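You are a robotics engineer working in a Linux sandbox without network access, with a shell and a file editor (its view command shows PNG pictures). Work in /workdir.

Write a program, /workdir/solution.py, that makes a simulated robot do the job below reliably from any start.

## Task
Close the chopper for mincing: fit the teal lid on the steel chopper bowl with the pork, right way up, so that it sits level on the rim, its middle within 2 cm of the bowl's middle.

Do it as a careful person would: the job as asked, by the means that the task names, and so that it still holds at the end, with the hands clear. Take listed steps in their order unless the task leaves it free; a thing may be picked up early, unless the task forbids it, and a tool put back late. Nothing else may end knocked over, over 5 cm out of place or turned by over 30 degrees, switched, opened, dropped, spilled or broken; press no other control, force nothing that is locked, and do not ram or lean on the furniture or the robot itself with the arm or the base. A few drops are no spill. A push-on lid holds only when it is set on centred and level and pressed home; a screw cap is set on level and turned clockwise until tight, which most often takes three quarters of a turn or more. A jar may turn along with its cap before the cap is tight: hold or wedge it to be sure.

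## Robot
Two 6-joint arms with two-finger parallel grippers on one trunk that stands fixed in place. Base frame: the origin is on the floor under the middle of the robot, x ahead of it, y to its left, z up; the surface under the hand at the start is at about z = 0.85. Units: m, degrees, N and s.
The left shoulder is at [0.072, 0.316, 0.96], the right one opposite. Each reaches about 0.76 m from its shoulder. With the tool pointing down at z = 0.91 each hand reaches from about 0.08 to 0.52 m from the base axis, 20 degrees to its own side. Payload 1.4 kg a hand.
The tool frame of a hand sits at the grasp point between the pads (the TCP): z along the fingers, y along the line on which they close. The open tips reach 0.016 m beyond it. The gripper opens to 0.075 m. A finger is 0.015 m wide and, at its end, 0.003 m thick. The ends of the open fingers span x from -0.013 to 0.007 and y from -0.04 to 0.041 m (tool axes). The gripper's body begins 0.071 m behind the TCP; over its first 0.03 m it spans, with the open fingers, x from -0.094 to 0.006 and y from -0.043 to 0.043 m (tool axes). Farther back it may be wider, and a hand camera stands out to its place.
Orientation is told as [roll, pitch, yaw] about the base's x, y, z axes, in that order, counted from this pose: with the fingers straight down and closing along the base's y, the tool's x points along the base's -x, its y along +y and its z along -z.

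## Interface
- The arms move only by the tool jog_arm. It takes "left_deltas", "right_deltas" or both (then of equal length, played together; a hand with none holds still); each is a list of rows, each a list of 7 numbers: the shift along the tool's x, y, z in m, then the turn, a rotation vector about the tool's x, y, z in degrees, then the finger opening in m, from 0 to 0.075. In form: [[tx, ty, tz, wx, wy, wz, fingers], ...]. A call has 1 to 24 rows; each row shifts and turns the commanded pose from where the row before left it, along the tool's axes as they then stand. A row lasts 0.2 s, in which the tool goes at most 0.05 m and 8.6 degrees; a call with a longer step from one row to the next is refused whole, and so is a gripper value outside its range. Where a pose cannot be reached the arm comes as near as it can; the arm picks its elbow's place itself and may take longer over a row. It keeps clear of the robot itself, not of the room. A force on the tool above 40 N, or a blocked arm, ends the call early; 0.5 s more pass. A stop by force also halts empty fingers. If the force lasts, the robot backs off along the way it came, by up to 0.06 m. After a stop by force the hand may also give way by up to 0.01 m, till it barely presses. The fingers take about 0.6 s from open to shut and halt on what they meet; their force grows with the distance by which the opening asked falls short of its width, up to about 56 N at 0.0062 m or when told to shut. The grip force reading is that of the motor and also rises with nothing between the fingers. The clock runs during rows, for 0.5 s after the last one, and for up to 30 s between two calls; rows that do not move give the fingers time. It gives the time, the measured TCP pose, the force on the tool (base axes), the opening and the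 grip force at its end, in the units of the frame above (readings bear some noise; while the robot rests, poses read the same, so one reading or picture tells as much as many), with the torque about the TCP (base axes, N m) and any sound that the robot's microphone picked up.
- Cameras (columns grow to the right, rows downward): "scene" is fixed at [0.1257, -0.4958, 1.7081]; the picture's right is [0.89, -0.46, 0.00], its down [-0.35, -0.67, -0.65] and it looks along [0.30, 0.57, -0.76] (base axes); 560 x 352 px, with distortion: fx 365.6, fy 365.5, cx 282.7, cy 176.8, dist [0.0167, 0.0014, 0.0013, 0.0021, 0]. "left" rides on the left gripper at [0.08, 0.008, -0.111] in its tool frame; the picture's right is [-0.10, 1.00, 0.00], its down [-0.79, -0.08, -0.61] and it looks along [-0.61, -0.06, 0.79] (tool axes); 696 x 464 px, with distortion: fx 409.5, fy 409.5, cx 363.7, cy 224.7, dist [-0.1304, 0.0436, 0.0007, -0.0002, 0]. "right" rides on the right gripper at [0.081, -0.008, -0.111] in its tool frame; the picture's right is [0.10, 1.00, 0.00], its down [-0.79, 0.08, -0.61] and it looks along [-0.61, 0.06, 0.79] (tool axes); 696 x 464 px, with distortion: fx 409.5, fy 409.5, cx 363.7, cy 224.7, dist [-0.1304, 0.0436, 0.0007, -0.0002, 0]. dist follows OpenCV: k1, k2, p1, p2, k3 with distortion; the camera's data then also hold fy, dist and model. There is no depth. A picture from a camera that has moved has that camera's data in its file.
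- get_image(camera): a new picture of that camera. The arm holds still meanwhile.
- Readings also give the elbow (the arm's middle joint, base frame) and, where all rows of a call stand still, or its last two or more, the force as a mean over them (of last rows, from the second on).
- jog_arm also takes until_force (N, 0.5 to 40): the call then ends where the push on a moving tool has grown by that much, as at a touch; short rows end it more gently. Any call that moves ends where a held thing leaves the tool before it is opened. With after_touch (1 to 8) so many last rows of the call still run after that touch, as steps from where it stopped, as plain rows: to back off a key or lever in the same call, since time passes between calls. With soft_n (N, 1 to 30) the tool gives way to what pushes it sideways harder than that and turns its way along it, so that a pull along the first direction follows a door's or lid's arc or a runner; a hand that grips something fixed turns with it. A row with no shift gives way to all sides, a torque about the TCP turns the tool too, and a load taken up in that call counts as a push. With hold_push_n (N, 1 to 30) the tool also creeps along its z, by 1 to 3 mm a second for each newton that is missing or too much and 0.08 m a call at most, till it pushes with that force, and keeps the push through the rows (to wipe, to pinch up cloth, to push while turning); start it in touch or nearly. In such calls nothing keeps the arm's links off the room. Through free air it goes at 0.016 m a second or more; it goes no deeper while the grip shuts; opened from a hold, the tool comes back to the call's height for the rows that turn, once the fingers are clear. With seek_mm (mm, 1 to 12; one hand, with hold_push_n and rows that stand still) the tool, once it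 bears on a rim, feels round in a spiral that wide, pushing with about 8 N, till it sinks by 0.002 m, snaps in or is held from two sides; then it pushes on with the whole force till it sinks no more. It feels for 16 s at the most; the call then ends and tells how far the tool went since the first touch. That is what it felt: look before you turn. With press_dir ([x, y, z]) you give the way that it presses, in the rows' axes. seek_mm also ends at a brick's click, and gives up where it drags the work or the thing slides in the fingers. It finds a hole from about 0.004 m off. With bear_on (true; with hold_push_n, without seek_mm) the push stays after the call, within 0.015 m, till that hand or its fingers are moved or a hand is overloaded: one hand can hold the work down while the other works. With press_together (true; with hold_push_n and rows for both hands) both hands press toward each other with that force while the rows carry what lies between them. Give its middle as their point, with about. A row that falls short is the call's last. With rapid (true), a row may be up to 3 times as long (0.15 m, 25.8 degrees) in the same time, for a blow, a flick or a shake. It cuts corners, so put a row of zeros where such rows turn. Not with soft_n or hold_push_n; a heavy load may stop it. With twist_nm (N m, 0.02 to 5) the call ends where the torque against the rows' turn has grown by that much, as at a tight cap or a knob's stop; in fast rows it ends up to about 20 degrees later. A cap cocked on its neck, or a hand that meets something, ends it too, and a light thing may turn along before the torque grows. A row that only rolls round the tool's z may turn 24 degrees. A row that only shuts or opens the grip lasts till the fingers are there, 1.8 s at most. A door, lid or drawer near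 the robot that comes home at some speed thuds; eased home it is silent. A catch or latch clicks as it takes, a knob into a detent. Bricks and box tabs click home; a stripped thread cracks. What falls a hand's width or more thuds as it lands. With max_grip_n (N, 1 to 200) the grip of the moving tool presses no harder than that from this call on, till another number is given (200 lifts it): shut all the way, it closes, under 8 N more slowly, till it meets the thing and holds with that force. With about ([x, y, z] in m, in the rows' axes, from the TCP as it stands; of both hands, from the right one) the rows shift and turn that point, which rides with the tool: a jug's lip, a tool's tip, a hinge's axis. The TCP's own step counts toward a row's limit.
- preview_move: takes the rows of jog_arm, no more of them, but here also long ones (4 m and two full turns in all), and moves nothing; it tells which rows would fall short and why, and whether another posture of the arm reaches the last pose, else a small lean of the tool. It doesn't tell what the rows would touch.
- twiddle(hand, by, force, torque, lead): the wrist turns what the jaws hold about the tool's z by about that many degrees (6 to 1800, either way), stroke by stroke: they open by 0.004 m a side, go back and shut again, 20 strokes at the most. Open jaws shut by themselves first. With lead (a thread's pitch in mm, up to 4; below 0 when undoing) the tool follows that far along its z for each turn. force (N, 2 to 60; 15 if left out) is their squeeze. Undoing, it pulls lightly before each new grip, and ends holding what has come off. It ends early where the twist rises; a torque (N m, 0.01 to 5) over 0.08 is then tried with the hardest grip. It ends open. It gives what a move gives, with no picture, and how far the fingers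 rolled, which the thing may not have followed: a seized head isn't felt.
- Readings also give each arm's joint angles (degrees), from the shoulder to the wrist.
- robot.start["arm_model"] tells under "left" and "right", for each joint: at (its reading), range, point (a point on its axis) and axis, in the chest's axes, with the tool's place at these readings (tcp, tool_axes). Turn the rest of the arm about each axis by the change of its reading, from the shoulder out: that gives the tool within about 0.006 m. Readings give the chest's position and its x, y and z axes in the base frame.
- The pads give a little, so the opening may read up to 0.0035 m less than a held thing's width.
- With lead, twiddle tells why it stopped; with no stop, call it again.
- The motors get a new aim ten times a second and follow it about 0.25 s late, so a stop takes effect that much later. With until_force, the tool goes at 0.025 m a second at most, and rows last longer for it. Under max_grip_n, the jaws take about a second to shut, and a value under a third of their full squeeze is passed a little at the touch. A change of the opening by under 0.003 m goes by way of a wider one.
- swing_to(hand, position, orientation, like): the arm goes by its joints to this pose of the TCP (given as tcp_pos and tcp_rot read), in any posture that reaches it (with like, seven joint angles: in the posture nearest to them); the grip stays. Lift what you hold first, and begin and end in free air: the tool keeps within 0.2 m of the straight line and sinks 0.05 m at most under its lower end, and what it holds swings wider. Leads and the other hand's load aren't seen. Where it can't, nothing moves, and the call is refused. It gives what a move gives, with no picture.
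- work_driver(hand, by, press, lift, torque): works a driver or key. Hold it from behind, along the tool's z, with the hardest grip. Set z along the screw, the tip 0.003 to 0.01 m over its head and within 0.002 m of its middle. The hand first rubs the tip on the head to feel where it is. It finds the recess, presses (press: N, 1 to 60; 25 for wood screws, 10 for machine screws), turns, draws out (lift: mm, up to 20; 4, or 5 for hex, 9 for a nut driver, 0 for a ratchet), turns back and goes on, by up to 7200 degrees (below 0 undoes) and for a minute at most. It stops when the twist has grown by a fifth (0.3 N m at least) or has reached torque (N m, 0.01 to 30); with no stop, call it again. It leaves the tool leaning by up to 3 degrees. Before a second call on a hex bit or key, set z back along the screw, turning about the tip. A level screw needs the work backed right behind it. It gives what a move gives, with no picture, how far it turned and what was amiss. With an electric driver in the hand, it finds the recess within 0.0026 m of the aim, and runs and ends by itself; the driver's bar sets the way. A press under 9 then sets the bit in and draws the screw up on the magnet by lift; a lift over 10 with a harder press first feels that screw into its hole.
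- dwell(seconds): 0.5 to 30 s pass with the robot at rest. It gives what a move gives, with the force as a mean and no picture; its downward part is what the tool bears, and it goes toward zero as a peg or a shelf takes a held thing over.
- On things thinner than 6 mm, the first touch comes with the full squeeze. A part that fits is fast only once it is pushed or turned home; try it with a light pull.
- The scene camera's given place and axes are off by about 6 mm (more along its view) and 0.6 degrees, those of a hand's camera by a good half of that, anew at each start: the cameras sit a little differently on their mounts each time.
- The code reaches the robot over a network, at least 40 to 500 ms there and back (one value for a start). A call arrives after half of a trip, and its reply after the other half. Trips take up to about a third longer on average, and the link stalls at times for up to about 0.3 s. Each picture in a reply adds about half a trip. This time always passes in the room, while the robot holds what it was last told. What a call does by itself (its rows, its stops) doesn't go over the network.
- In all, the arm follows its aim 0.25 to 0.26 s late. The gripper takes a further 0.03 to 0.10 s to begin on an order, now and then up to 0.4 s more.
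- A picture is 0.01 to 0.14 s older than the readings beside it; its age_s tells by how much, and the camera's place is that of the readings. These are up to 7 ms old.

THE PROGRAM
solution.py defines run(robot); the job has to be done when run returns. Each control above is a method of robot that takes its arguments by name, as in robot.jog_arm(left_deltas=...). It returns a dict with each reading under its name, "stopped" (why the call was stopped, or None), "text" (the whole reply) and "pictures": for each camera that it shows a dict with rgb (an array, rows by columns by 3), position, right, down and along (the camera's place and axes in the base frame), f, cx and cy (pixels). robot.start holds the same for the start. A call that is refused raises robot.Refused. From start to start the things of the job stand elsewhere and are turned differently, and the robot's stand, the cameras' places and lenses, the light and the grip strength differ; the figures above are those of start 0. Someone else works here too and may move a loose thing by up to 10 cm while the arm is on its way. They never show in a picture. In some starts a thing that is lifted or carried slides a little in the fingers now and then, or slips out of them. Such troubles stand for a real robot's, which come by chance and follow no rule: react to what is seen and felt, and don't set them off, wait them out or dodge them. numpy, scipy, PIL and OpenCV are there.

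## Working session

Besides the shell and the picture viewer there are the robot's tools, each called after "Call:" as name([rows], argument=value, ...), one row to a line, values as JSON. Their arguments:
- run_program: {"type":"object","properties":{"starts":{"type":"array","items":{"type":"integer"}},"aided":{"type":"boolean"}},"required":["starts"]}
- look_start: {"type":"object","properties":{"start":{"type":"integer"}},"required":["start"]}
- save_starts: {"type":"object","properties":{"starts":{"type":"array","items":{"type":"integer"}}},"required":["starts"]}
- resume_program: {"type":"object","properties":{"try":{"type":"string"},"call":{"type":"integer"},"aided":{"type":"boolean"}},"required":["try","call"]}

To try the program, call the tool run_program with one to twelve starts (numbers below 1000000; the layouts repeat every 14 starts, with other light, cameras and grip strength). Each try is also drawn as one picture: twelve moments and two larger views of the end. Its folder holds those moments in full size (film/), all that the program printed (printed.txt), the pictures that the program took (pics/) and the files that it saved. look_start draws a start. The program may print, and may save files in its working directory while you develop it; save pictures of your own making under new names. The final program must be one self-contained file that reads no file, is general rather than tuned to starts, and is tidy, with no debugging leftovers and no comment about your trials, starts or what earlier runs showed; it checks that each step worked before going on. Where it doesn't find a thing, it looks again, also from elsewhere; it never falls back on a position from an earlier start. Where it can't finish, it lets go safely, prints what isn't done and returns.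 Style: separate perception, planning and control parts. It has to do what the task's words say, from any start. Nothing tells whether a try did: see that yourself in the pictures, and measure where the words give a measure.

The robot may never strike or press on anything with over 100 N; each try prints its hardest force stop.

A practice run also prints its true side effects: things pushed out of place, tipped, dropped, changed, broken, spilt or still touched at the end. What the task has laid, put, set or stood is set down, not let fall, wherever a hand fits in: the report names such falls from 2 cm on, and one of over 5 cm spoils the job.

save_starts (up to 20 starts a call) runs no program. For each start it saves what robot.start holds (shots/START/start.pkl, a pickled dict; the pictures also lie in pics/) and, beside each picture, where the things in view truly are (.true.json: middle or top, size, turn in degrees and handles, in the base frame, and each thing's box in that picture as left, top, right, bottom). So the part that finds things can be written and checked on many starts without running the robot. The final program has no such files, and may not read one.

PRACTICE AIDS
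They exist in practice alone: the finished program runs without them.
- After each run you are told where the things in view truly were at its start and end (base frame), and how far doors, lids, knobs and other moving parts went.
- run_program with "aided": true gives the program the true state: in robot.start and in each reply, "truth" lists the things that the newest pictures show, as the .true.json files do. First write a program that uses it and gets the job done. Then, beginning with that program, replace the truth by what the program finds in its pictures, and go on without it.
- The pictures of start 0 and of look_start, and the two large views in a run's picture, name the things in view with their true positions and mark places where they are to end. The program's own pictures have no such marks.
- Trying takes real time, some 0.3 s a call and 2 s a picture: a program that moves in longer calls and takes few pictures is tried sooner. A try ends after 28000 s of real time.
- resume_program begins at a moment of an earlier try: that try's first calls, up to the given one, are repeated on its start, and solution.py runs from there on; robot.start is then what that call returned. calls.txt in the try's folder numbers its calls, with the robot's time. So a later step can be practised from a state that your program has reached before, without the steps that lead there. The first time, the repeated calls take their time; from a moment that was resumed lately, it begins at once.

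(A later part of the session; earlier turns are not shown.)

```bash
cd /workdir; ls; wc -l src/*; cat src/0_head.py src/1_perc.py
```

```text
build.sh
dev
pics
runs
shots
solution.py
src
start0
v
  103 src/0_head.py
  296 src/1_perc.py
   48 src/2_kin.py
  215 src/3_plan.py
   87 src/4_arm.py
  264 src/5_job.py
 1013 total
"""Close the chopper: fit the teal lid on the steel bowl.

The left hand pinches the wall of the lid's collar and carries the lid over the
bowl. The right hand's camera sees lid and bowl in one picture; their measured
offset steers the lid's hole over the spindle and its flange onto the rim.
"""
from dataclasses import dataclass
from itertools import product

import cv2
import numpy as np
from scipy.optimize import least_squares
from scipy.spatial.transform import Rotation


# ============================================================================
# Geometry (metres and degrees, base frame)
# ============================================================================

UP = np.array([0.0, 0.0, 1.0])
TOOL_DOWN = np.diag([-1.0, 1.0, -1.0])

COUNTER_Z = 0.85
RIM_HEIGHT = 0.130      # bowl: its rim above the counter
RIM_Z = COUNTER_Z + RIM_HEIGHT
BOWL_RADIUS = 0.130     # bowl: with its handles
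SPINDLE_RISE = 0.028    # bowl: the spindle's tip above the rim
SKIRT_DEPTH = 0.009     # lid: the flange's underside above the skirt's lower edge
DOME_HEIGHT = 0.033     # lid: the dome at the collar's foot
LID_HEIGHT = 0.042
COLLAR_RADIUS = 0.050   # lid: the middle of the collar's wall
LID_RADIUS = 0.109


def turn(vector):
    """Rotation matrix of a rotation vector."""
    return cv2.Rodrigues(np.radians(np.asarray(vector, float)))[0]


def turn_vector(matrix):
    return Rotation.from_matrix(matrix).as_rotvec(degrees=True)


def turn_onto(a, b):
    """The shortest rotation that takes direction a to direction b."""
    axis = np.cross(a, b)
    size = np.linalg.norm(axis)
    return turn(axis / max(size, 1e-12) * np.degrees(np.arctan2(size, np.dot(a, b))))


def heading(degrees):
    return np.array([np.cos(np.radians(degrees)), np.sin(np.radians(degrees)), 0.0])


def bearing(vector):
    return np.degrees(np.arctan2(vector[1], vector[0]))


@dataclass
class Pose:
    """A frame: its origin and its axes (columns)."""
    pos: np.ndarray
    rot: np.ndarray

    def __matmul__(self, other):
        return Pose(self.pos + self.rot @ other.pos, self.rot @ other.rot)

    def inverse(self):
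        return Pose(-self.rot.T @ self.pos, self.rot.T)

    def apply(self, points):
        return points @ self.rot.T + self.pos

    def shifted(self, shift):
        return Pose(self.pos + shift, self.rot)

    def toward(self, other, part):
        swing = turn_vector(other.rot @ self.rot.T)
        return Pose(self.pos + part * (other.pos - self.pos), turn(part * swing) @ self.rot)

    def gap(self, other):
        """Distance and angle to another pose."""
        return (np.linalg.norm(other.pos - self.pos),
                np.linalg.norm(turn_vector(other.rot @ self.rot.T)))

    @property
    def axis(self):
        return self.rot[:, 2]

    @property
    def tilt(self):
        return np.degrees(np.arccos(np.clip(self.rot[2, 2], -1, 1)))


def upright(position, yaw=0.0):
    return Pose(np.array(position, float), turn([0, 0, yaw]))


def tool_axes(yaw, lean):
    """Axes of a tool that points down, leant forward by `lean` toward `yaw`."""
    return turn([0, 0, yaw]) @ turn([0, -lean, 0]) @ TOOL_DOWN


# ============================================================================
# Perception
# ============================================================================

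class Picture:
    """One picture with its camera's read pose and lens."""

    def __init__(self, data):
        self.rgb = np.asarray(data["rgb"], np.float32)
        axes = np.array([data["right"], data["down"], data["along"]], float).T
        self.pose = Pose(np.array(data["position"], float), Rotation.from_matrix(axes).as_matrix())
        self.focal = np.array([data["f"], data.get("fy", data["f"])], float)
        self.centre = np.array([data["cx"], data["cy"]], float)
        self.dist = np.array(data.get("dist", np.zeros(5)), float)

    def sights(self, points):
        """Undistorted picture coordinates at unit depth."""
        local = (points - self.pose.pos) @ self.pose.rot
        return local[..., :2] / np.maximum(local[..., 2:], 0.005)

    def project(self, points):
        x, y = np.moveaxis(np.clip(self.sights(points), -2, 2), -1, 0)
        k1, k2, p1, p2, k3 = self.dist
        r2 = x * x + y * y
        gain = 1 + r2 * (k1 + r2 * (k2 + r2 * k3))
        bent = np.stack([x * gain + 2 * p1 * x * y + p2 * (r2 + 2 * x * x),
                         y * gain + 2 * p2 * x * y + p1 * (r2 + 2 * y * y)], -1)
        return bent * self.focal + self.centre

    def ray(self, pixel):
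        matrix = np.diag([*self.focal, 1.0])
        matrix[:2, 2] = self.centre
        sight = cv2.undistortPoints(np.reshape(pixel, (1, 1, 2)).astype(float), matrix, self.dist).ravel()
        ray = self.pose.rot @ np.r_[sight, 1.0]
        return ray / np.linalg.norm(ray)

    def contains(self, pixels, border=3):
        size = np.array(self.rgb.shape[1::-1])
        return np.all((pixels >= border) & (pixels <= size - 1 - border), axis=-1)

    def teal(self):
        """How teal each pixel is: about 0 on greys, 30 to 90 on the lid."""
        red, green, blue = np.moveaxis(self.rgb, -1, 0)
        return (green + blue) / 2 - red - 0.5 * np.abs(green - blue)

    def darkness(self):
        return -60 * np.log(self.rgb.mean(axis=2) + 40)


def sample(image, pixels):
    x, y = np.moveaxis(pixels.astype(np.float32), -1, 0)
    return cv2.remap(image, x, y, cv2.INTER_LINEAR, borderMode=cv2.BORDER_REPLICATE)


def rings(*profile):
    """Points on circles about the z axis, given as (radius, height)."""
    angles = np.linspace(0, 2 * np.pi, 96, endpoint=False)
    return np.vstack([np.c_[r * np.cos(angles), r * np.sin(angles), np.full(96, z)] for r, z in profile])


@dataclass
class Shape:
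    """A thing as a union of convex parts, and how its outline shows in a picture."""
    parts: list
    channel: object     # picture -> image that is higher inside the outline
    contrast: object    # values inside and outside -> strength of the edge

    def outline(self, pose, picture, spacing):
        """Points of the thing on its outline, and the outward normals in the picture."""
        hulls = []
        for part in self.parts:
            flat = picture.sights(pose.apply(part)) * picture.focal
            order = cv2.convexHull(flat.astype(np.float32), returnPoints=False)[:, 0]
            corners = flat[order]
            sides = np.roll(corners, -1, 0) - corners
            lengths = np.maximum(np.linalg.norm(sides, axis=1), 1e-9)
            hulls.append((part[order], corners, lengths, sides[:, ::-1] * [1, -1] / lengths[:, None]))
        points, normals = [], []
        for hull in hulls:
            solid, corners, lengths, outward = hull
            ends = np.r_[0, np.cumsum(lengths)]
            stations = np.arange(0, ends[-1], spacing)
            side = np.searchsorted(ends, stations, "right") - 1
            part = ((stations - ends[side]) / lengths[side])[:, None]
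            spots = solid[side] * (1 - part) + np.roll(solid, -1, 0)[side] * part
            flat = picture.sights(pose.apply(spots)) * picture.focal
            free = np.linalg.norm(flat / picture.focal, axis=1) < 1.5
            for other in hulls:
                if other is not hull:
                    free &= (flat @ other[3].T - np.sum(other[1] * other[3], 1)).max(1) > 0.2
            points.append(spots[free])
            normals.append(outward[side][free])
        return np.vstack(points), np.vstack(normals)


def lid_tab(side):
    edge = [(0.1085, -22.3), (0.1235, -11.3), (0.1235, -5.6), (0.1235, 0),
            (0.1235, 5.6), (0.1235, 11.3), (0.1085, 22.3)]
    return np.array([side * r * heading(a) + z * UP for r, a in edge for z in (0.0095, 0.0132)])


# The lid's frame is at the middle of its skirt's lower edge, x along the tabs.
LID = Shape([rings((0.0944, 0.0), (0.0954, 0.009)),
             rings((LID_RADIUS, 0.0098), (LID_RADIUS, 0.0136)),
             rings((0.1000, 0.013), (0.0894, 0.0288), (0.080, 0.0331), (0.052, 0.0345)),
             rings((0.0560, 0.031), (0.0528, LID_HEIGHT)),
             lid_tab(1), lid_tab(-1)],
            Picture.teal, lambda inside, outside: inside - outside - 0.7 * np.maximum(outside - 8, 0))
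# The bowl's frame is at the middle of its rim.
MOUTH = Shape([rings((0.0984, -0.0015))], Picture.darkness, lambda inside, outside: inside - outside)
MOUTH_SLANT = 1.35  # the rim is rounded, so the mouth's far edge shows lower than its near edge
WALL = Shape([rings((0.098, -0.008), (0.090, -0.10), (0.086, -0.118), (0.075, -RIM_HEIGHT))],
             Picture.darkness, lambda inside, outside: np.abs(inside - outside))


def find_edges(shape, image, pixels, normals, reach):
    """The best edge along each normal: its offset in pixels and a weight from 0 to 1."""
    steps = np.arange(-reach - 1.5, reach + 1.75, 0.5)
    line = pixels[:, None] + steps[:, None] * normals[:, None]
    along = (normals[:, ::-1] * [1, -1])[:, None]
    profile = sum(sample(image, line + side * along) for side in (-1, 0, 1)) / 3
    strength = shape.contrast(profile[:, :-6], profile[:, 6:])
    best = (strength * (1 - 0.3 * (steps[3:-3] / reach) ** 2)).argmax(1)
    rows = np.arange(len(best))
    window = profile[rows[:, None], best[:, None] + np.arange(7)]
    height = window[:, :1] - window[:, 6:]
    inside = np.clip((window[:, 1:6] - window[:, 6:]) / np.where(np.abs(height) < 1e-3, 1e-3, height), 0, 1)
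    offsets = steps[best + 3] + (inside.sum(1) - 2.5) * 0.5
    return offsets, np.clip((strength[rows, best] - 5) / 20, 0, 1)


@dataclass
class Sighting:
    """A fitted pose, the share of the outline in view, and the share of that which fits."""
    pose: Pose
    in_view: float
    match: float

    @property
    def score(self):
        return self.match * self.in_view


NOTHING = Sighting(upright(np.zeros(3)), 0.0, 0.0)


def fit(shape, picture, guess, shift_spread, turn_spread, reaches=(8, 6, 4, 3, 2, 2)):
    """Draws a shape's outline onto the edges in a picture, from a guess with these spreads."""
    image = shape.channel(picture)
    trust = np.diag(1 / np.r_[np.broadcast_to(shift_spread, 3), np.broadcast_to(turn_spread, 3)] ** 2)
    nudges = np.diag([1e-4] * 3 + [0.02] * 3)
    change = np.zeros(6)

    def posed(change):
        return Pose(guess.pos + change[:3], turn(change[3:]) @ guess.rot)

    for reach in reaches:
        points, normals = shape.outline(posed(change), picture, 4.0)
        pixels = picture.project(posed(change).apply(points))
        seen = picture.contains(pixels)
        if seen.sum() < 12:
            return Sighting(guess, 0.0, 0.0)
        points, normals, pixels = points[seen], normals[seen], pixels[seen]
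        offsets, weights = find_edges(shape, image, pixels, normals, reach)
        slopes = np.array([np.sum((picture.project(posed(change + nudge).apply(points)) - pixels) * normals, 1)
                           / nudge.sum() for nudge in nudges]).T
        step = np.zeros(6)
        for scale in np.geomspace(reach, max(reach / 6, 0.4), 8):
            misses = offsets - slopes @ step
            robust = weights / (1 + (misses / scale) ** 2) ** 2
            step = np.linalg.solve(slopes.T * robust @ slopes + trust, slopes.T * robust @ offsets - trust @ change)
        change += step
    fitting = (np.abs(offsets - slopes @ step) < 1.0) & (weights > 0.2)
    return Sighting(posed(change), seen.mean(), fitting.mean())


def search(shape, picture, guesses, reach, shift_spread, turn_spread, keep=4):
    """Slides each guess's outline over the picture by up to `reach` pixels and fits the best few."""
    smooth = cv2.GaussianBlur(shape.channel(picture), (0, 0), 1.0)
    height, width = smooth.shape
    grid = np.stack(np.meshgrid(np.arange(width), np.arange(height)), -1)
    slack = np.ones((2 * int(reach / 25 + 1) + 1,) * 2, np.uint8)
    half = reach // 2
    maps = []
    for angle in np.arange(16) * 22.5:
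        across = 1.5 * heading(angle)[:2]
        strength = np.clip(shape.contrast(sample(smooth, grid - across), sample(smooth, grid + across)), 0, 25)
        maps.append(np.pad(cv2.dilate(strength, slack)[::2, ::2], 2 * half))
    ranked = []
    for guess in guesses:
        points, normals = shape.outline(guess, picture, picture.focal[0] * 0.012
                                        / np.linalg.norm(guess.pos - picture.pose.pos))
        pixels = picture.project(guess.apply(points))
        near = picture.contains(pixels, -2 * half + 2)
        if near.sum() < 12:
            continue
        kinds = np.round(bearing(normals.T) / 22.5).astype(int) % 16
        cells = np.round(pixels / 2).astype(int) + half
        votes = sum(maps[kind][y:y + 2 * half + 1, x:x + 2 * half + 1]
                    for kind, (x, y) in zip(kinds[near], cells[near]))
        row, column = np.unravel_index(votes.argmax(), votes.shape)
        ranked.append((votes.max() / len(points), guess, 2.0 * (np.array([column, row]) - half)))
    sightings = [NOTHING]
    for _, guess, shift in sorted(ranked, key=lambda entry: -entry[0])[:keep]:
        eye, pixel = picture.pose.pos, picture.project(guess.pos)
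        swing = turn_onto(picture.ray(pixel), picture.ray(pixel + shift))
        moved = Pose(eye + swing @ (guess.pos - eye), swing @ guess.rot)
        sightings.append(fit(shape, picture, moved, shift_spread, turn_spread))
    return sorted(sightings, key=lambda sighting: -sighting.score)


def teal_patches(picture):
    """The middles of the largest teal patches, each as far off as a lid of its size would be."""
    _, green, blue = np.moveaxis(cv2.GaussianBlur(picture.rgb, (0, 0), 1.5), -1, 0)
    mask = (cv2.GaussianBlur(picture.teal(), (0, 0), 1.5) > 12) & (green > 0.8 * blue)
    contours = cv2.findContours(mask.astype(np.uint8), cv2.RETR_EXTERNAL, cv2.CHAIN_APPROX_NONE)[0]
    for contour in sorted(contours, key=cv2.contourArea, reverse=True)[:3]:
        if cv2.contourArea(contour) > 0.003 * picture.focal[0] ** 2:
            rays = np.array([picture.ray(pixel) for pixel in cv2.convexHull(contour)[:, 0]])
            cosines = rays @ rays.T
            middle = rays[list(np.unravel_index(cosines.argmin(), cosines.shape))].mean(axis=0)
            distance = 1.08 * LID_RADIUS / np.sin(np.arccos(cosines.min()) / 2)
            yield picture.pose.pos + distance * middle / np.linalg.norm(middle)


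def find_lid(picture):
    """The lid anywhere in a picture: flat, leaning or upside down."""
    turns = [turn(tilt * heading(way)) @ turn([0, 0, yaw])
             for tilt, count in ((0, 1), (12, 6), (27, 10), (42, 14), (57, 16), (168, 6), (180, 1))
             for way in np.arange(count) * 360 / count for yaw in (0, 45, 90, 135)]
    best = NOTHING
    for middle in teal_patches(picture):
        line = middle - picture.pose.pos
        guesses = [Pose(middle + farther * line - 0.018 * rot[:, 2], rot) for rot in turns for farther in (-0.05, 0.03)]
        distance = np.linalg.norm(line)
        sightings = search(LID, picture, guesses, int(0.03 * picture.focal[0] / distance) + 4,
                           0.06 * distance, [10, 10, 30], keep=12)
        best = max(best, *sightings, key=likelihood)
        if best.score > 0.7:
            break
    return best


def likelihood(sighting):
    """An outline seen from above is much like one seen from below, so the more upright pose is preferred."""
    return sighting.score - 0.15 * min(sighting.pose.tilt / 60, 1)


def follow_lid(picture, guess, shift_spread, turn_spread):
    """The lid where it is expected, give or take the spreads."""
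    pixels = 3 * shift_spread * picture.focal[0] / np.linalg.norm(guess.pos - picture.pose.pos)
    guesses = [Pose(guess.pos + shift, turn(swing) @ guess.rot)
               for shift in shift_spread * np.array([np.zeros(3), *np.eye(3), *-np.eye(3)])
               for swing in turn_spread * np.array([np.zeros(3), *np.eye(3)[:2], *-np.eye(3)[:2]])]
    sightings = search(LID, picture, guesses, int(np.clip(pixels, 10, 70)), shift_spread, turn_spread, keep=3)
    sightings.append(fit(LID, picture, guess, shift_spread, turn_spread, (14, 10, 8, 6, 4, 3, 2, 2)))
    return max(sightings, key=lambda sighting: sighting.match * sighting.in_view ** 0.5)


def find_bowl(picture, around=None):
    """The open bowl: anywhere in the scene picture, or near a place in a hand's."""
    if around is None:
        guesses = [upright([x, y, RIM_Z]) for x in np.arange(0.3, 0.95, 0.06) for y in np.arange(-0.35, 0.6, 0.06)]
        sightings = search(MOUTH, picture, guesses, 16, [0.03, 0.03, 0.004], 1, keep=8)
    else:
        guesses = [Pose(np.array([around[0] + x, around[1] + y, RIM_Z]), turn([roll, pitch, 0]))
                   for x, y in product(np.linspace(-0.09, 0.09, 7), repeat=2)
                   for roll, pitch in product((-4, 0, 4), repeat=2)]
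        sightings = search(MOUTH, picture, guesses, 70, 0.05, 10, keep=6)
    inside = rings(*[(radius, 0.0) for radius in (0.03, 0.05, 0.07)])
    for sighting in sightings:
        if np.median(sample(picture.teal(), picture.project(sighting.pose.apply(inside))[None])) < 8:
            across = heading(bearing(sighting.pose.pos - picture.pose.pos) + 90)
            sighting.pose.rot = turn(-MOUTH_SLANT * across) @ sighting.pose.rot
            return sighting
    return NOTHING


class WallPrint:
    """The changes of brightness across the outline of the bowl's wall, to tell later if it has moved."""

    def __init__(self, picture, bowl):
        points, normals = WALL.outline(bowl, picture, 3.0)
        pixels = picture.project(bowl.apply(points))
        kept = (points[:, 2] < -0.02) & picture.contains(pixels, 8)
        self.lines = pixels[kept, None] + np.arange(-6, 7)[:, None] * normals[kept, None]
        self.first = self._take(picture)

    def _take(self, picture):
        profiles = sample(cv2.GaussianBlur(picture.darkness(), (0, 0), 1.2), self.lines)
        return np.tanh(np.diff(profiles, axis=1) / 3).ravel()

    def likeness(self, picture):
        return np.corrcoef(self.first, self._take(picture))[0, 1]
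```

```bash
cd /workdir; cat src/2_kin.py src/3_plan.py
```

```text
# ============================================================================
# Planning
# ============================================================================

class Kinematics:
    """One arm's six moving joints, from the robot's own arm model."""
    JOINTS = [0, 1, 3, 4, 5, 6]
    LIMIT_MARGIN = np.array([3.0, 3.0, 18.0, 2.5, 3.0, 3.0])

    def __init__(self, start, side):
        model = start["arm_model"][side]
        chest = np.array(start["chest position"])
        self.home = np.array(model["at"])[self.JOINTS]
        limits = np.array(model["range"])[self.JOINTS]
        self.low, self.high = limits[:, 0] + self.LIMIT_MARGIN, limits[:, 1] - 2.5
        self.points = np.array(model["point"])[self.JOINTS] + chest
        axes = np.array(model["axis"])[self.JOINTS]
        self.axes = axes / np.linalg.norm(axes, axis=1, keepdims=True)
        self.tool = Pose(np.array(model["tcp"]) + chest,
                         Rotation.from_matrix(np.array(model["tool_axes"]).T).as_matrix())
        self.shoulder = self.points[0]

    def _chain(self, joints):
        frame, axes, points = upright(np.zeros(3)), [], []
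        for axis, point, angle in zip(self.axes, self.points, joints - self.home):
            axes.append(frame.rot @ axis)
            points.append(frame.apply(point))
            rot = turn(axis * angle)
            frame = frame @ Pose(point - rot @ point, rot)
        return frame @ self.tool, np.array(axes), np.array(points)

    def forward(self, joints):
        return self._chain(joints)[0]

    def solve(self, pose, seed=None):
        """Joint angles for a tool pose, or None where it is out of reach."""
        joints = np.array(self.home if seed is None else seed)
        for _ in range(40):
            tool, axes, points = self._chain(joints)
            error = np.r_[pose.pos - tool.pos, 0.3 * cv2.Rodrigues(pose.rot @ tool.rot.T)[0].ravel()]
            if np.linalg.norm(error) < 2e-5:
                return joints
            jacobian = np.c_[np.cross(axes, tool.pos - points), 0.3 * axes].T
            step = np.degrees(jacobian.T @ np.linalg.solve(jacobian @ jacobian.T + 2e-5 * np.eye(6), error))
            joints = np.clip(joints + step * min(1.0, 20 / np.abs(step).max()), self.low, self.high)
        return None


FINGERTIP = np.array([0.007, 0.0, 0.016])   # in the tool's frame: the corner that is lowest when it leans
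HAND = np.array([[0.08, 0.0, -0.111, 0.023],    # balls (middle, radius) round the camera, the body and the wrist
                 [-0.02, 0.03, -0.09, 0.025], [-0.02, -0.03, -0.09, 0.025],
                 [-0.07, 0.03, -0.09, 0.025], [-0.07, -0.03, -0.09, 0.025],
                 [0.0, 0.0, -0.15, 0.045], [0.0, 0.0, -0.22, 0.05]])
PINCH_OPENING = 0.024
CARRY_GAP = SKIRT_DEPTH + SPINDLE_RISE + 0.020  # of the carried lid above its seat
TRAVEL_Z = RIM_Z + 0.11                         # of an empty hand, clear of bowl and lid
SWEEP = [np.array([x, y, 0.0]) for y in (0.0, 0.2, -0.15) for x in (0.55, 0.7, 0.42)]
ATTEMPTS = 10


def in_work_area(place):
    return 0.25 < place[0] < 0.9 and -0.25 < place[1] < 0.75 and COUNTER_Z - 0.05 < place[2] < RIM_Z + 0.08


def levelled(seen, tool):
    """Where a level thing truly stands, given its pose as seen from a hand that leans off its reading."""
    wrist = tool.pos - 0.15 * tool.axis
    return wrist + turn_onto(seen.axis, UP) @ (seen.pos - wrist)


def view_pose(kin, mount, target, views):
    """The first tool pose in reach that has the camera see the target as a view asks, or None.

    A view is the line of sight's yaw and descent, its length, and its place in the picture.
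    """
    for yaw, descent, distance, sight in views:
        line = heading(yaw) * np.cos(np.radians(descent)) - UP * np.sin(np.radians(descent))
        own = mount.rot @ np.r_[sight, 1.0] / np.linalg.norm(np.r_[sight, 1.0])
        axes = tool_axes(*least_squares(lambda angles: tool_axes(*angles) @ own - line, [yaw, 30.0]).x)
        pose = Pose(target - distance * line - axes @ mount.pos, axes)
        ahead = (pose.pos - kin.shoulder) @ heading(bearing(target - kin.shoulder))
        if ahead > 0.13 and kin.solve(pose) is not None:
            return pose
    return None


def lid_view(kin, mount, lid):
    yaw, drop = bearing(lid - kin.shoulder), TRAVEL_Z + 0.055 - lid[2]
    return view_pose(kin, mount, lid, [(yaw, descent, max(drop / np.sin(np.radians(descent)), 0.36), (0.0, -0.28))
                                       for descent in (34, 40, 28, 46, 20, 52)])


def bowl_view(kin, mount, bowl):
    yaw = bearing(bowl - kin.shoulder)
    return view_pose(kin, mount, bowl, [(yaw + side, descent, 0.37, (0.33, -0.22))
                                        for descent in (32, 26, 20) for side in (18, 8, 0, 30)])


def outward(kin, place):
    """The heading of fingers that point away from the shoulder and pinch a lid at this place."""
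    out = (place - kin.shoulder)[:2]
    return bearing(out) + np.degrees(np.arcsin(COLLAR_RADIUS / np.linalg.norm(out)))


@dataclass
class Pinch:
    """A pinch on the left of the collar's wall, with the fingers leaning along the wall."""
    yaw: float      # the way that the fingers point, seen from above
    lean: float     # from the lid's axis

    def pose(self, lid, height=DOME_HEIGHT, back=0.0):
        """The tool pose with its fingertips this high on the lid and this far short of the pinch."""
        left = np.cross(lid.axis, heading(self.yaw))
        left /= np.linalg.norm(left)
        ahead = np.cross(left, lid.axis)
        axes = np.c_[ahead, left, lid.axis] @ tool_axes(0, self.lean)
        tip = lid.pos + COLLAR_RADIUS * left + (0.002 - back) * ahead + height * lid.axis
        return Pose(tip - axes @ FINGERTIP, axes)


@dataclass
class Counter:
    """The counter as the left arm reads it, known from the lid that lay flat on it."""
    kin: Kinematics
    flat: Pose

    def at(self, place, height=0.0):
        """A level frame this high above a place."""
        swing = bearing(place - self.kin.shoulder) - bearing(self.flat.pos - self.kin.shoulder)
        return Pose(np.r_[place[:2], self.flat.pos[2] + height], turn_onto(UP, turn([0, 0, swing]) @ self.flat.axis))

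    def carried(self, hold, place, height):
        """The held lid, level, this high above a place, with the fingers pointing away from the shoulder."""
        lid = self.at(place, height)
        spin = outward(self.kin, place) - bearing((lid @ hold.inverse()).axis)
        return lid @ upright(np.zeros(3), spin)

    def reaches(self, hold, bowl):
        """Whether the lid can be set on the bowl with this hold."""
        beyond = bowl + 0.015 * heading(bearing(bowl - self.kin.shoulder))
        return self.kin.solve(self.carried(hold, beyond, RIM_HEIGHT + SPINDLE_RISE) @ hold.inverse()) is not None

    def clears(self, tool, lid, bowl):
        """Whether the hand, at work on the lid, is clear of the counter and the bowl."""
        balls, radii = tool.apply(HAND[:, :3]), HAND[:, 3]
        heights = self.at(lid.pos).inverse().apply(balls)[:, 2] - radii
        off_bowl = np.linalg.norm((balls - bowl)[:, :2], axis=1) - radii > BOWL_RADIUS
        return np.all(heights > np.where(off_bowl, 0.0, RIM_HEIGHT - SKIRT_DEPTH))


def plan_pinch(counter, lid, bowl):
    """A pinch that is clear and in reach, if possible one that leans far enough to reach over the bowl too."""
    kin, makeshift = counter.kin, None
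    for side, lean in product((0, -15, 15, -30, 30), (54, 56, 58, 60, 62, 48, 40, 30)):
        pinch = Pinch(outward(kin, lid.pos) + side, lean)
        poses = [pinch.pose(lid), pinch.pose(lid, 0.065), pinch.pose(lid, 0.060, 0.085)]
        if all(counter.clears(pose, lid, bowl) and kin.solve(pose) is not None for pose in poses):
            if counter.reaches(poses[0].inverse() @ lid, bowl):
                return pinch
            if makeshift is None or lean > makeshift.lean:
                makeshift = pinch
    if makeshift is None:
        raise Trouble("the left hand cannot get at the lid's collar")
    return makeshift


def astride(hold):
    """Whether the open fingers stand on both sides of the collar's wall, given the lid in the tool's frame."""
    tip = hold.inverse().apply(FINGERTIP)
    return abs(np.linalg.norm(tip[:2]) - COLLAR_RADIUS) < 0.010 and 0.015 < tip[2] < LID_HEIGHT - 0.003


def within_reach(kin, tool, about, seed):
    """The tool pose, leant further about a point as far as its reach needs."""
    for extra in np.arange(0, 20, 0.5):
        swing = turn(-extra * heading(bearing(about - kin.shoulder) + 90))
        pose = Pose(about + swing @ (tool.pos - about), swing @ tool.rot)
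        if kin.solve(pose, seed) is not None:
            return pose
    raise Trouble(f"{np.round(about, 2)} is out of the left hand's reach")


def beside(bowl, place):
    """The place, pushed away from the bowl as far as a lid there needs to be clear of it."""
    away = (place - bowl) * [1, 1, 0]
    return place + heading(bearing(away)) * max(BOWL_RADIUS + LID_RADIUS + 0.04 - np.linalg.norm(away), 0.0)


def way_out(kin, tool, seed):
    """Tool poses that lead up along the open fingers' faces, and back toward the shoulder above the bowl."""
    back = -heading(bearing(tool.pos - kin.shoulder))
    rise = UP - tool.rot[:, 1] * tool.rot[2, 1]
    free = tool.pos + 0.035 * rise / np.linalg.norm(rise) + 0.010 * back
    reach = np.linalg.norm((free - kin.shoulder)[:2])
    high = np.r_[(free + back * np.clip(reach - 0.40, 0.0, 0.08))[:2], TRAVEL_Z]
    return [within_reach(kin, Pose(free, tool.rot), free, seed),
            within_reach(kin, Pose(high, tool_axes(bearing(-back), 54)), high, seed),
            Pose(np.r_[kin.shoulder[:2] + [0.28, 0.0], TRAVEL_Z], tool_axes(0, 40))]


@dataclass
class Offset:
    """How the lid stands to its seat on the bowl."""
    lid: Pose
    bowl: np.ndarray

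    @property
    def aside(self):
        return (self.lid.pos - self.bowl) * [1, 1, 0]

    @property
    def gap(self):
        return self.lid.pos[2] - self.bowl[2] + SKIRT_DEPTH

    @property
    def seated(self):
        """Whether the skirt is well inside the mouth all round."""
        highest = self.gap + LID_RADIUS * np.sin(np.radians(self.lid.tilt))
        return np.linalg.norm(self.aside) < 0.010 and abs(self.gap) < 0.003 and highest < 0.0045

    def __str__(self):
        return (f"{1000 * np.linalg.norm(self.aside):.1f} mm off centre, {1000 * self.gap:.1f} mm above its seat"
                f" and tilted by {self.lid.tilt:.1f} degrees")


class Descent:
    """Chooses the lid's next step: down a stage only when it is well enough centred for that stage.

    Where the lid comes to rest short of its seat, it is lifted and aimed a little to one side.
    """
    STAGES = [(0.042, 0.0060, 3.0),     # the gap; the miss and the tilt with which the lid may go on down
              (0.024, 0.0025, 1.5),     # the hole just over the spindle
              (0.013, 0.0015, 1.0),     # the skirt just over the mouth
              (0.004, 0.0060, 3.0),
              (-0.002, 0.0, 0.0)]
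    AIMS = [np.zeros(3)] + [0.003 * heading(angle) for angle in (45, 225, 135, 315)]

    def __init__(self):
        self.stage, self.tries, self.aim = 0, 0, 0

    def step(self, offset):
        """The gap to go to and the shift that leads there, or None when every aim has been tried."""
        gap, most_miss, most_tilt = self.STAGES[self.stage]
        miss = np.linalg.norm(offset.aside - self.AIMS[self.aim])
        arrived = self.stage == 0 or offset.gap < gap + 0.004
        leeway = 1 + 0.25 * self.tries
        self.tries += 1
        if miss > 0.008 or offset.lid.tilt > 5:
            self._enter(0 if offset.gap > 0.018 else 1)
        elif arrived and miss < most_miss * leeway and offset.lid.tilt < most_tilt * leeway:
            self._enter(self.stage + 1)
        elif self.tries > 2 and (gap < 0 or not arrived):
            self.aim += 1
            if self.aim == len(self.AIMS):
                return None
            self._enter(1 if offset.gap > 0.016 else 2)
        gap = self.STAGES[self.stage][0]
        return gap, (gap - offset.gap) * UP + self.AIMS[self.aim] - offset.aside

    def _enter(self, stage):
        self.stage, self.tries = stage, 0
```

```bash
cd /workdir; cat src/4_arm.py src/5_job.py; cat dev/harness.py; cat build.sh; cat dev/lib.py
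```

```text
# ============================================================================
# Control
# ============================================================================

class Trouble(Exception):
    """A step did not work out."""


class Arm:
    """Moves one arm to poses as read, making up for the friction in its joints.

    A joint rests a little short of its command, on the side that it came from.
    `slack` follows that difference, and each move asks for it in advance.
    """
    FRICTION = np.array([0.20, 0.58, 0.38, 0.25, 0.16, 0.22])
    ROW_TURN = 6.0

    def __init__(self, robot, side):
        self.robot, self.side = robot, side
        self.kin = Kinematics(robot.start, side)
        self.slack = np.zeros(6)
        self.opening = 0.075
        self._read(robot.start)
        self.mount = self.pose.inverse() @ Picture(robot.start["pictures"][side]).pose

    def _read(self, reply):
        def reading(name):
            return np.array(reply[f"{self.side}_{name}"], float)
        axes = Rotation.from_euler("xyz", reading("tcp_rot"), degrees=True).as_matrix() @ TOOL_DOWN
        self.pose = Pose(reading("tcp_pos"), axes)
        self.width = float(reading("grip_width"))
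        self.force = reading("ft_force")
        coarse = reading("joint angles")[Kinematics.JOINTS]
        fine = self.kin.solve(self.pose, coarse)
        self.joints = coarse if fine is None else fine

    def _play(self, path, rest=1):
        """Runs the rows that lead along a list of poses."""
        rows = []
        for here, there in zip(path, path[1:]):
            step = here.inverse() @ there
            rows.append([*step.pos.tolist(), *turn_vector(step.rot).tolist(), self.opening])
        rows += [[0.0] * 6 + [self.opening]] * rest
        for first in range(0, len(rows), 24):
            reply = self.robot.jog_arm(**{f"{self.side}_deltas": rows[first:first + 24]})
            self._read(reply)
            if reply["stopped"] or f"{self.side} hand out of reach" in reply["text"]:
                self.slack = np.zeros(6)
                raise Trouble(reply["stopped"] or f"the {self.side} arm fell short")

    def _path(self, first, last, stride):
        """Poses between two postures: a straight line if in reach, else by the joints."""
        start, end = self.kin.forward(first), self.kin.forward(last)
        distance, angle = start.gap(end)
        count = int(np.ceil(max(distance / stride, angle / self.ROW_TURN, 1)))
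        line, joints = [start.toward(end, k / count) for k in range(count + 1)], first
        for pose in line[1:-1]:
            joints = self.kin.solve(pose, joints)
            if joints is None:
                return [self.kin.forward(q) for q in np.linspace(first, last, 2 * count + 1)]
        return line

    def _move(self, pose, stride):
        goal = self.kin.solve(pose, self.joints)
        if goal is None:
            raise Trouble(f"the {self.side} hand cannot reach {np.round(pose.pos, 3)}")
        way = goal - self.joints
        command = goal + np.where(np.abs(way) > 0.06, np.sign(way) * self.FRICTION, self.slack)
        self._play(self._path(self.joints + self.slack, command, stride))
        self.slack = np.clip(command - self.joints, -self.FRICTION, self.FRICTION)

    def go(self, pose, stride=0.03, within=0.006, tries=3):
        """Moves, by a stride a row, till the tool is read within a distance of the pose."""
        for _ in range(tries):
            self._move(pose, stride)
            distance, angle = self.pose.gap(pose)
            if distance < within and angle < 400 * within:
                return

    def set_fingers(self, opening):
        self.opening = opening
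        self._play([], rest=3)

    def look(self):
        return Picture(self.robot.get_image(camera=self.side)["pictures"][self.side])


class Watcher:
    """The right hand, held still with its camera on the bowl. Its poses are set level by the bowl's rim."""

    def __init__(self, robot):
        self.arm = Arm(robot, "right")
        self.aim = None     # the place that the camera is aimed at
        self.bowl = None    # the middle of the rim
        self.skew = None    # takes a level pose to that pose as this camera sees it
        self.wall = None

    def watch(self, places):
        """Looks for the open bowl at one place after the other, and stays aimed at it."""
        arm = self.arm
        arm.opening = 0.0
        for place in places:
            for _ in range(4):
                if self.aim is None or np.linalg.norm(self.aim - place) > 0.02:
                    view = bowl_view(arm.kin, arm.mount, place)
                    if view is None:
                        break
                    arm.go(view)
                    self.aim = place
                picture = arm.look()
                seen = find_bowl(picture, place)
                place, bowl = seen.pose.pos, levelled(seen.pose, arm.pose)
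                if seen.score < 0.5 or seen.pose.tilt > 12 or abs(bowl[2] - RIM_Z) > 0.03:
                    break
                if seen.score > 0.75 and np.linalg.norm(self.aim - place) <= 0.02:
                    self.bowl, self.wall = bowl, WallPrint(picture, seen.pose)
                    self.skew = Pose(place, turn_onto(UP, seen.pose.axis)) @ upright(-bowl)
                    return
        raise Trouble("the bowl was not found")

    def measure(self, expected, shift_spread=0.005, turn_spread=2.0):
        """How the lid stands to its seat, and whether the bowl still stands where it was seen."""
        picture = self.arm.look()
        for wider in (1, 3):
            seen = follow_lid(picture, self.skew @ expected, wider * shift_spread, wider * turn_spread)
            if seen.score > 0.65:
                return Offset(self.skew.inverse() @ seen.pose, self.bowl), self.wall.likeness(picture) > 0.65
        raise Trouble("the lid is not seen over the bowl")


class Carrier:
    """The left hand, which finds, pinches and carries the lid. Its poses are as this arm reads them."""

    def __init__(self, robot):
        self.arm = Arm(robot, "left")
        self.counter = None
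        self.hold = None    # the held lid in the tool's frame
        self.lid = None     # where the lid was last seen or held

    @property
    def holding(self):
        return self.hold is not None and self.arm.width > 0.001

    def find(self, places):
        """Looks for the lid at one place after the other."""
        arm = self.arm
        arm.opening = 0.0
        for place in places:
            for _ in range(3):
                view = lid_view(arm.kin, arm.mount, place)
                if view is None:
                    break
                arm.go(view)
                seen = find_lid(arm.look())
                if seen.match < 0.5 or not in_work_area(seen.pose.pos):
                    break
                moved, place = np.linalg.norm((seen.pose.pos - place)[:2]), seen.pose.pos
                if seen.score > 0.6 and moved < 0.06:
                    self.lid = seen.pose
                    return
        raise Trouble("the lid was not found")

    def _follow(self, shift_spread, turn_spread, least_match):
        seen = follow_lid(self.arm.look(), self.lid, shift_spread, turn_spread)
        if seen.match < least_match or seen.in_view < 0.3:
            raise Trouble("the lid is not where it was")
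        self.lid = seen.pose

    def _come_over(self, bowl):
        """Brings the open fingers over the collar's wall, looking afresh on the way."""
        arm = self.arm
        if self.lid.tilt > 90:
            raise Trouble("the lid lies upside down")
        pinch = plan_pinch(self.counter or Counter(arm.kin, self.lid), self.lid, bowl)
        arm.opening = PINCH_OPENING
        arm.go(pinch.pose(self.lid, 0.080, 0.090))
        arm.go(pinch.pose(self.lid, 0.062, 0.075), 0.015, 0.002)
        self._follow(0.010, 2.0, 0.65)
        arm.go(pinch.pose(self.lid, 0.054), 0.015, 0.002)
        self._follow(0.004, 1.0, 0.55)
        arm.go(pinch.pose(self.lid, 0.046), 0.005, 0.0015)
        return pinch

    def _touch_down(self, pinch):
        """Lowers the fingers astride the wall till the dome holds them back."""
        arm, lags = self.arm, [0.0]
        for height in np.arange(0.039, 0.017, -0.003):
            goal = pinch.pose(self.lid, height)
            arm.go(goal, 0.004, tries=1)
            lags.append((arm.pose.pos - goal.pos) @ self.lid.axis)
            if lags[-2] > 0.001 and lags[-1] > lags[-2] + 0.0015:
                break
        self._follow(0.003, 1.0, 0.45)
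        if not astride(arm.pose.inverse() @ self.lid):
            raise Trouble("the fingers are not astride the collar")

    def pick(self, bowl):
        """Pinches the collar's wall and lifts the lid a little."""
        arm = self.arm
        self._touch_down(self._come_over(bowl))
        arm.set_fingers(0.0)
        if not 0.001 < arm.width < 0.010:
            raise Trouble("the fingers did not shut on the collar")
        self.hold = arm.pose.inverse() @ self.lid
        self.counter = self.counter or Counter(arm.kin, self.lid)
        self.bring(self.lid.shifted(0.014 * (UP + self.lid.axis)), 0.008)
        self.check_hold()

    def check_hold(self):
        """Sees how the lid now sits in the fingers."""
        self._follow(0.004, 2.5, 0.4)
        self.hold = self.arm.pose.inverse() @ self.lid

    def bring(self, lid, stride=0.02, within=0.006, tries=3):
        """Moves the held lid to a pose."""
        arm = self.arm
        try:
            arm.go(within_reach(arm.kin, lid @ self.hold.inverse(), lid.pos, arm.joints), stride, within, tries)
        finally:
            self.lid = arm.pose @ self.hold
        if not self.holding:
            raise Trouble("the lid has left the fingers")

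    def carry(self, place, height=RIM_HEIGHT - SKIRT_DEPTH + CARRY_GAP, **options):
        """Brings the lid, level, to a height above a place on the counter."""
        self.bring(self.counter.carried(self.hold, place, height), **options)

    def put_down(self, bowl):
        """Sets the held lid on the counter, clear of the bowl."""
        place = beside(bowl, self.counter.flat.pos)
        self.carry(self.lid.pos)
        self.carry(place)
        self.carry(place, 0.025)
        self.carry(place, -0.003, stride=0.005, tries=1)

    def let_go(self):
        """Opens the fingers and draws the hand up and back."""
        arm = self.arm
        arm.set_fingers(PINCH_OPENING)
        self.hold = None
        if arm.pose.pos[2] < TRAVEL_Z - 0.03:
            for pose, stride in zip(way_out(arm.kin, arm.pose, arm.joints), (0.008, 0.03, 0.03)):
                arm.go(pose, stride, tries=1)


class Job:
    """The steps of the job, each checked, and what to do when one fails."""

    def __init__(self, robot):
        self.robot = robot
        self.watcher, self.carrier = Watcher(robot), Carrier(robot)

    def scene(self):
        return Picture(self.robot.get_image(camera="scene")["pictures"]["scene"])

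    def bowl_places(self):
        """Where to look for the bowl: where it was, where the scene camera sees it, then all over."""
        if self.watcher.bowl is not None:
            yield self.watcher.aim
        seen = find_bowl(self.scene())
        if seen.score > 0.5:
            yield seen.pose.pos
        yield from (place + RIM_Z * UP for place in SWEEP)

    def lid_places(self):
        """Where to look for the lid: where the scene camera sees it, where it was, then all over."""
        seen = find_lid(self.scene())
        if seen.score > 0.5 and in_work_area(seen.pose.pos):
            yield seen.pose.pos
        if self.carrier.lid is not None:
            yield np.r_[self.carrier.lid.pos[:2], COUNTER_Z]
        yield self.watcher.bowl
        yield from (place + [0.0, 0.3, COUNTER_Z] for place in SWEEP)

    def carry_over(self):
        """Lifts the lid, takes a fresh look at the bowl and brings the lid over it."""
        carrier, watcher = self.carrier, self.watcher
        carrier.carry(carrier.lid.pos)
        if np.linalg.norm(beside(watcher.bowl, carrier.lid.pos) - carrier.lid.pos) > 0.03:
            carrier.carry(beside(watcher.bowl, carrier.counter.flat.pos))
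        carrier.check_hold()
        watcher.watch(self.bowl_places())
        carrier.carry(watcher.bowl)
        carrier.check_hold()

    def lower(self):
        """Steers the lid down onto the rim; gives its pose there, or None where it needs a new start."""
        carrier, watcher, descent = self.carrier, self.watcher, Descent()
        expected = upright(watcher.bowl + (CARRY_GAP - SKIRT_DEPTH) * UP, bearing(carrier.lid.rot[:, 0]))
        offset, bowl_stayed = watcher.measure(expected, 0.02, 4.0)
        for _ in range(45):
            if offset.seated:
                return offset.lid
            step = descent.step(offset)
            if step is None or (offset.gap > 0.02 and not bowl_stayed):
                return None
            gap, shift = step
            before = carrier.lid
            carrier.bring(Pose(before.pos + shift, turn_onto(offset.lid.axis, UP) @ before.rot),
                          0.005, 0.0015, 3 if gap > SKIRT_DEPTH else 1)
            after, lid = carrier.lid, offset.lid
            offset, bowl_stayed = watcher.measure(Pose(lid.pos + after.pos - before.pos,
                                                       after.rot @ before.rot.T @ lid.rot))
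        return None

    def attempt(self):
        """Does the job once; gives how the lid lies with the hand clear of it."""
        carrier, watcher = self.carrier, self.watcher
        if watcher.bowl is None:
            for arm in (carrier.arm, watcher.arm):
                arm.go(arm.pose.shifted(max(RIM_Z - arm.pose.pos[2], 0.0) * UP))
            watcher.watch(self.bowl_places())
        carrier.find(self.lid_places())
        carrier.pick(watcher.bowl)
        for _ in range(3):
            self.carry_over()
            lid = self.lower()
            if lid is not None:
                break
        else:
            raise Trouble("the lid does not come down on the rim")
        carrier.let_go()
        offset, _ = watcher.measure(lid)
        if not offset.seated:
            raise Trouble(f"the lid lies {offset}")
        return offset

    def back_off(self):
        """Leaves the left hand empty and clear, after setting the lid down if it is still held."""
        carrier = self.carrier
        try:
            if carrier.holding:
                carrier.put_down(self.watcher.bowl)
        except (Trouble, self.robot.Refused) as trouble:
            print(f"While setting the lid down: {trouble}.")
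        try:
            carrier.let_go()
        except (Trouble, self.robot.Refused) as trouble:
            print(f"While drawing back: {trouble}.")


def run(robot):
    job = Job(robot)
    for _ in range(ATTEMPTS):
        try:
            print(f"The chopper is closed: the lid lies {job.attempt()}.")
            return
        except (Trouble, robot.Refused) as trouble:
            print(f"Trouble: {trouble}.")
            job.back_off()
    print("Not done: the lid does not sit on the bowl.")


import pickle as _pk, traceback as _tb
_LOG=[]; _TXT=[]; _print=print
def print(*a): _TXT.append(' '.join(map(str,a))); _print(*a)
_T={}; _N=[0,0]
np.set_printoptions(precision=1,suppress=True,linewidth=200)
class _Spy:
    def __init__(s,r): s.r=r; s.start=r.start; s.Refused=r.Refused; s.note(r.start)
    def note(s,L):
        for t in L.get('truth') or []:
            o=_T.get(t['name'])
            if o and t['name']=='steel chopper bowl':
                k='centre' if 'centre' in t else 'top'
                if k in t and k in o and np.linalg.norm(np.array(t[k])-o[k])>0.002: print('   MOVED',_N[0],t['name'],o[k],t[k])
            _T[t['name']]=t
    def __getattr__(s,k):
        def f(**kw):
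            L=getattr(s.r,k)(**kw); _N[0]+=1; s.note(L); _N[1]=L.get('time',_N[1])
            if k=='get_image':
                p=dict(L['pictures'][kw['camera']]); p['rgb']=cv2.imencode('.png',np.asarray(p['rgb']))[1]
                _LOG.append(dict(cam=kw['camera'],pic=p,call=_N[0],truth={t['name']:t for t in L.get('truth') or [] if 'chopper' in t['name']}))
            extra=[l for l in L['text'].split('\n') if 'reach' in l or 'sound' in l or 'hear' in l]
            if L.get('stopped') or extra: print('   !!',_N[0],L.get('time'),L.get('stopped'),extra)
            return L
        return f
_J=[None]
def _wrap(name):
    fn=globals()[name]
    def f(picture,*a):
        seen=fn(picture,*a); e=_LOG[-1]; e['tag']=name; e['fit']=(seen.pose.pos,seen.pose.rot,seen.in_view,seen.match)
        e['args']=[(x.pos,x.rot) if isinstance(x,Pose) else x for x in a]
        txt=f"[{len(_LOG)-1}/{e['call']} {_N[1]:.0f}s] {e['cam'][0]} {name} v{seen.in_view:.2f} m{seen.match:.2f}"
        t=_T.get('teal chopper lid'); b=_T.get('chopper bowl rim'); job=_J[0]
        if e['cam']=='right' and name=='follow_lid':
            w=job.watcher; B=w.skew@upright(w.bowl); e['bowl']=(B.pos,B.rot); lv=B.rot.T
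            o=lv@(seen.pose.pos-B.pos)+SKIRT_DEPTH*UP; e['off']=o
            txt+=f" off {o*1000} tilt {np.degrees((lv@seen.pose.axis)[:2])} wall {w.wall.likeness(picture):.2f}"
            if t and b: txt+=f" TRUE {(np.array(t['centre'])-b['top']-[0,0,0.012])*1000} {t['tilt']}"
        else:
            txt+=f" {np.round(seen.pose.pos*1000)} {np.degrees(seen.pose.axis[:2])}"
            if e['cam']=='left':
                arm=job.carrier.arm; e['tool']=(arm.pose.pos,arm.pose.rot); tip=seen.pose.inverse().apply(arm.pose.apply(FINGERTIP))*1000
                if name=='follow_lid': txt+=f" tip r{np.hypot(*tip[:2]):.1f} z{tip[2]:.1f} w{arm.width}"
            if t and b: txt+=f" TRUE {b['top'] if 'bowl' in name else (t['centre'],t['tilt'])}"
        _TXT.append(txt); return seen
    globals()[name]=f
for _n in ('find_lid','follow_lid','find_bowl'): _wrap(_n)
_init=Job.__init__
def _ji(s,r): _init(s,r); _J[0]=s
Job.__init__=_ji
_run=run
def run(robot):
    try: _run(_Spy(robot))
    except Exception: print(_tb.format_exc()[-900:])
    _pk.dump(_LOG,open('log.pkl','wb'))
    open('dbg.txt','w').write('\n'.join(_TXT)+'\n')
cd /workdir; cat src/[0-9]_*.py dev/harness.py > solution.py; python3 -c "import solution"; rm -rf __pycache__
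import sys,pickle,json,glob,time
src=''.join(open(f).read() for f in sorted(glob.glob('/workdir/src/[0-9]_*.py')))
exec(compile(src,'src','exec'))
np.set_printoptions(precision=2,suppress=True,linewidth=220)
def loadpic(path):
    p=json.load(open(path+'.json')); p['rgb']=cv2.imread(path+'.png')[...,::-1].copy(); return Picture(p)
def draw(pic,items,S=1,box=None,rot=False,spacing=5):
    h,w=pic.rgb.shape[:2]; x0,y0,x1,y1=box or (0,0,w,h)
    im=cv2.resize(pic.rgb[y0:y1,x0:x1,::-1].astype(np.uint8),None,fx=S,fy=S,interpolation=cv2.INTER_CUBIC)
    for sh,pose,col in items:
        P=sh.outline(pose,pic,spacing)[0] if isinstance(sh,Shape) else sh
        for u,v in pic.project(pose.apply(P)):
            if abs(u)<2000 and abs(v)<2000: cv2.circle(im,(int(((u-x0+.5)*S-.5)*16),int(((v-y0+.5)*S-.5)*16)),16,col,-1,cv2.LINE_AA,4)
    return im[::-1,::-1].copy() if rot else im
def tile(ims,cols,out='/workdir/v/m.png'):
    H=max(i.shape[0] for i in ims); W=max(i.shape[1] for i in ims)
    ims=[cv2.copyMakeBorder(i,0,H-i.shape[0],0,W-i.shape[1],0) for i in ims]
    while len(ims)%cols: ims.append(np.zeros_like(ims[0]))
    cv2.imwrite(out,np.vstack([np.hstack(ims[i:i+cols]) for i in range(0,len(ims),cols)]))
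def shot(s):
    d=pickle.load(open(f'/workdir/shots/{s}/start.pkl','rb')); T={t['name']:t for t in json.load(open(f'/workdir/shots/{s}/pics/000_scene.true.json'))['things']}
    return d,T
def loadlog(d):
    log=pickle.load(open(glob.glob('/workdir/runs/'+d+'*/log.pkl')[0],'rb'))
    for e in log:
        if e['pic']['rgb'].ndim<3: e['pic']['rgb']=cv2.imdecode(e['pic']['rgb'],1)
    return log
```

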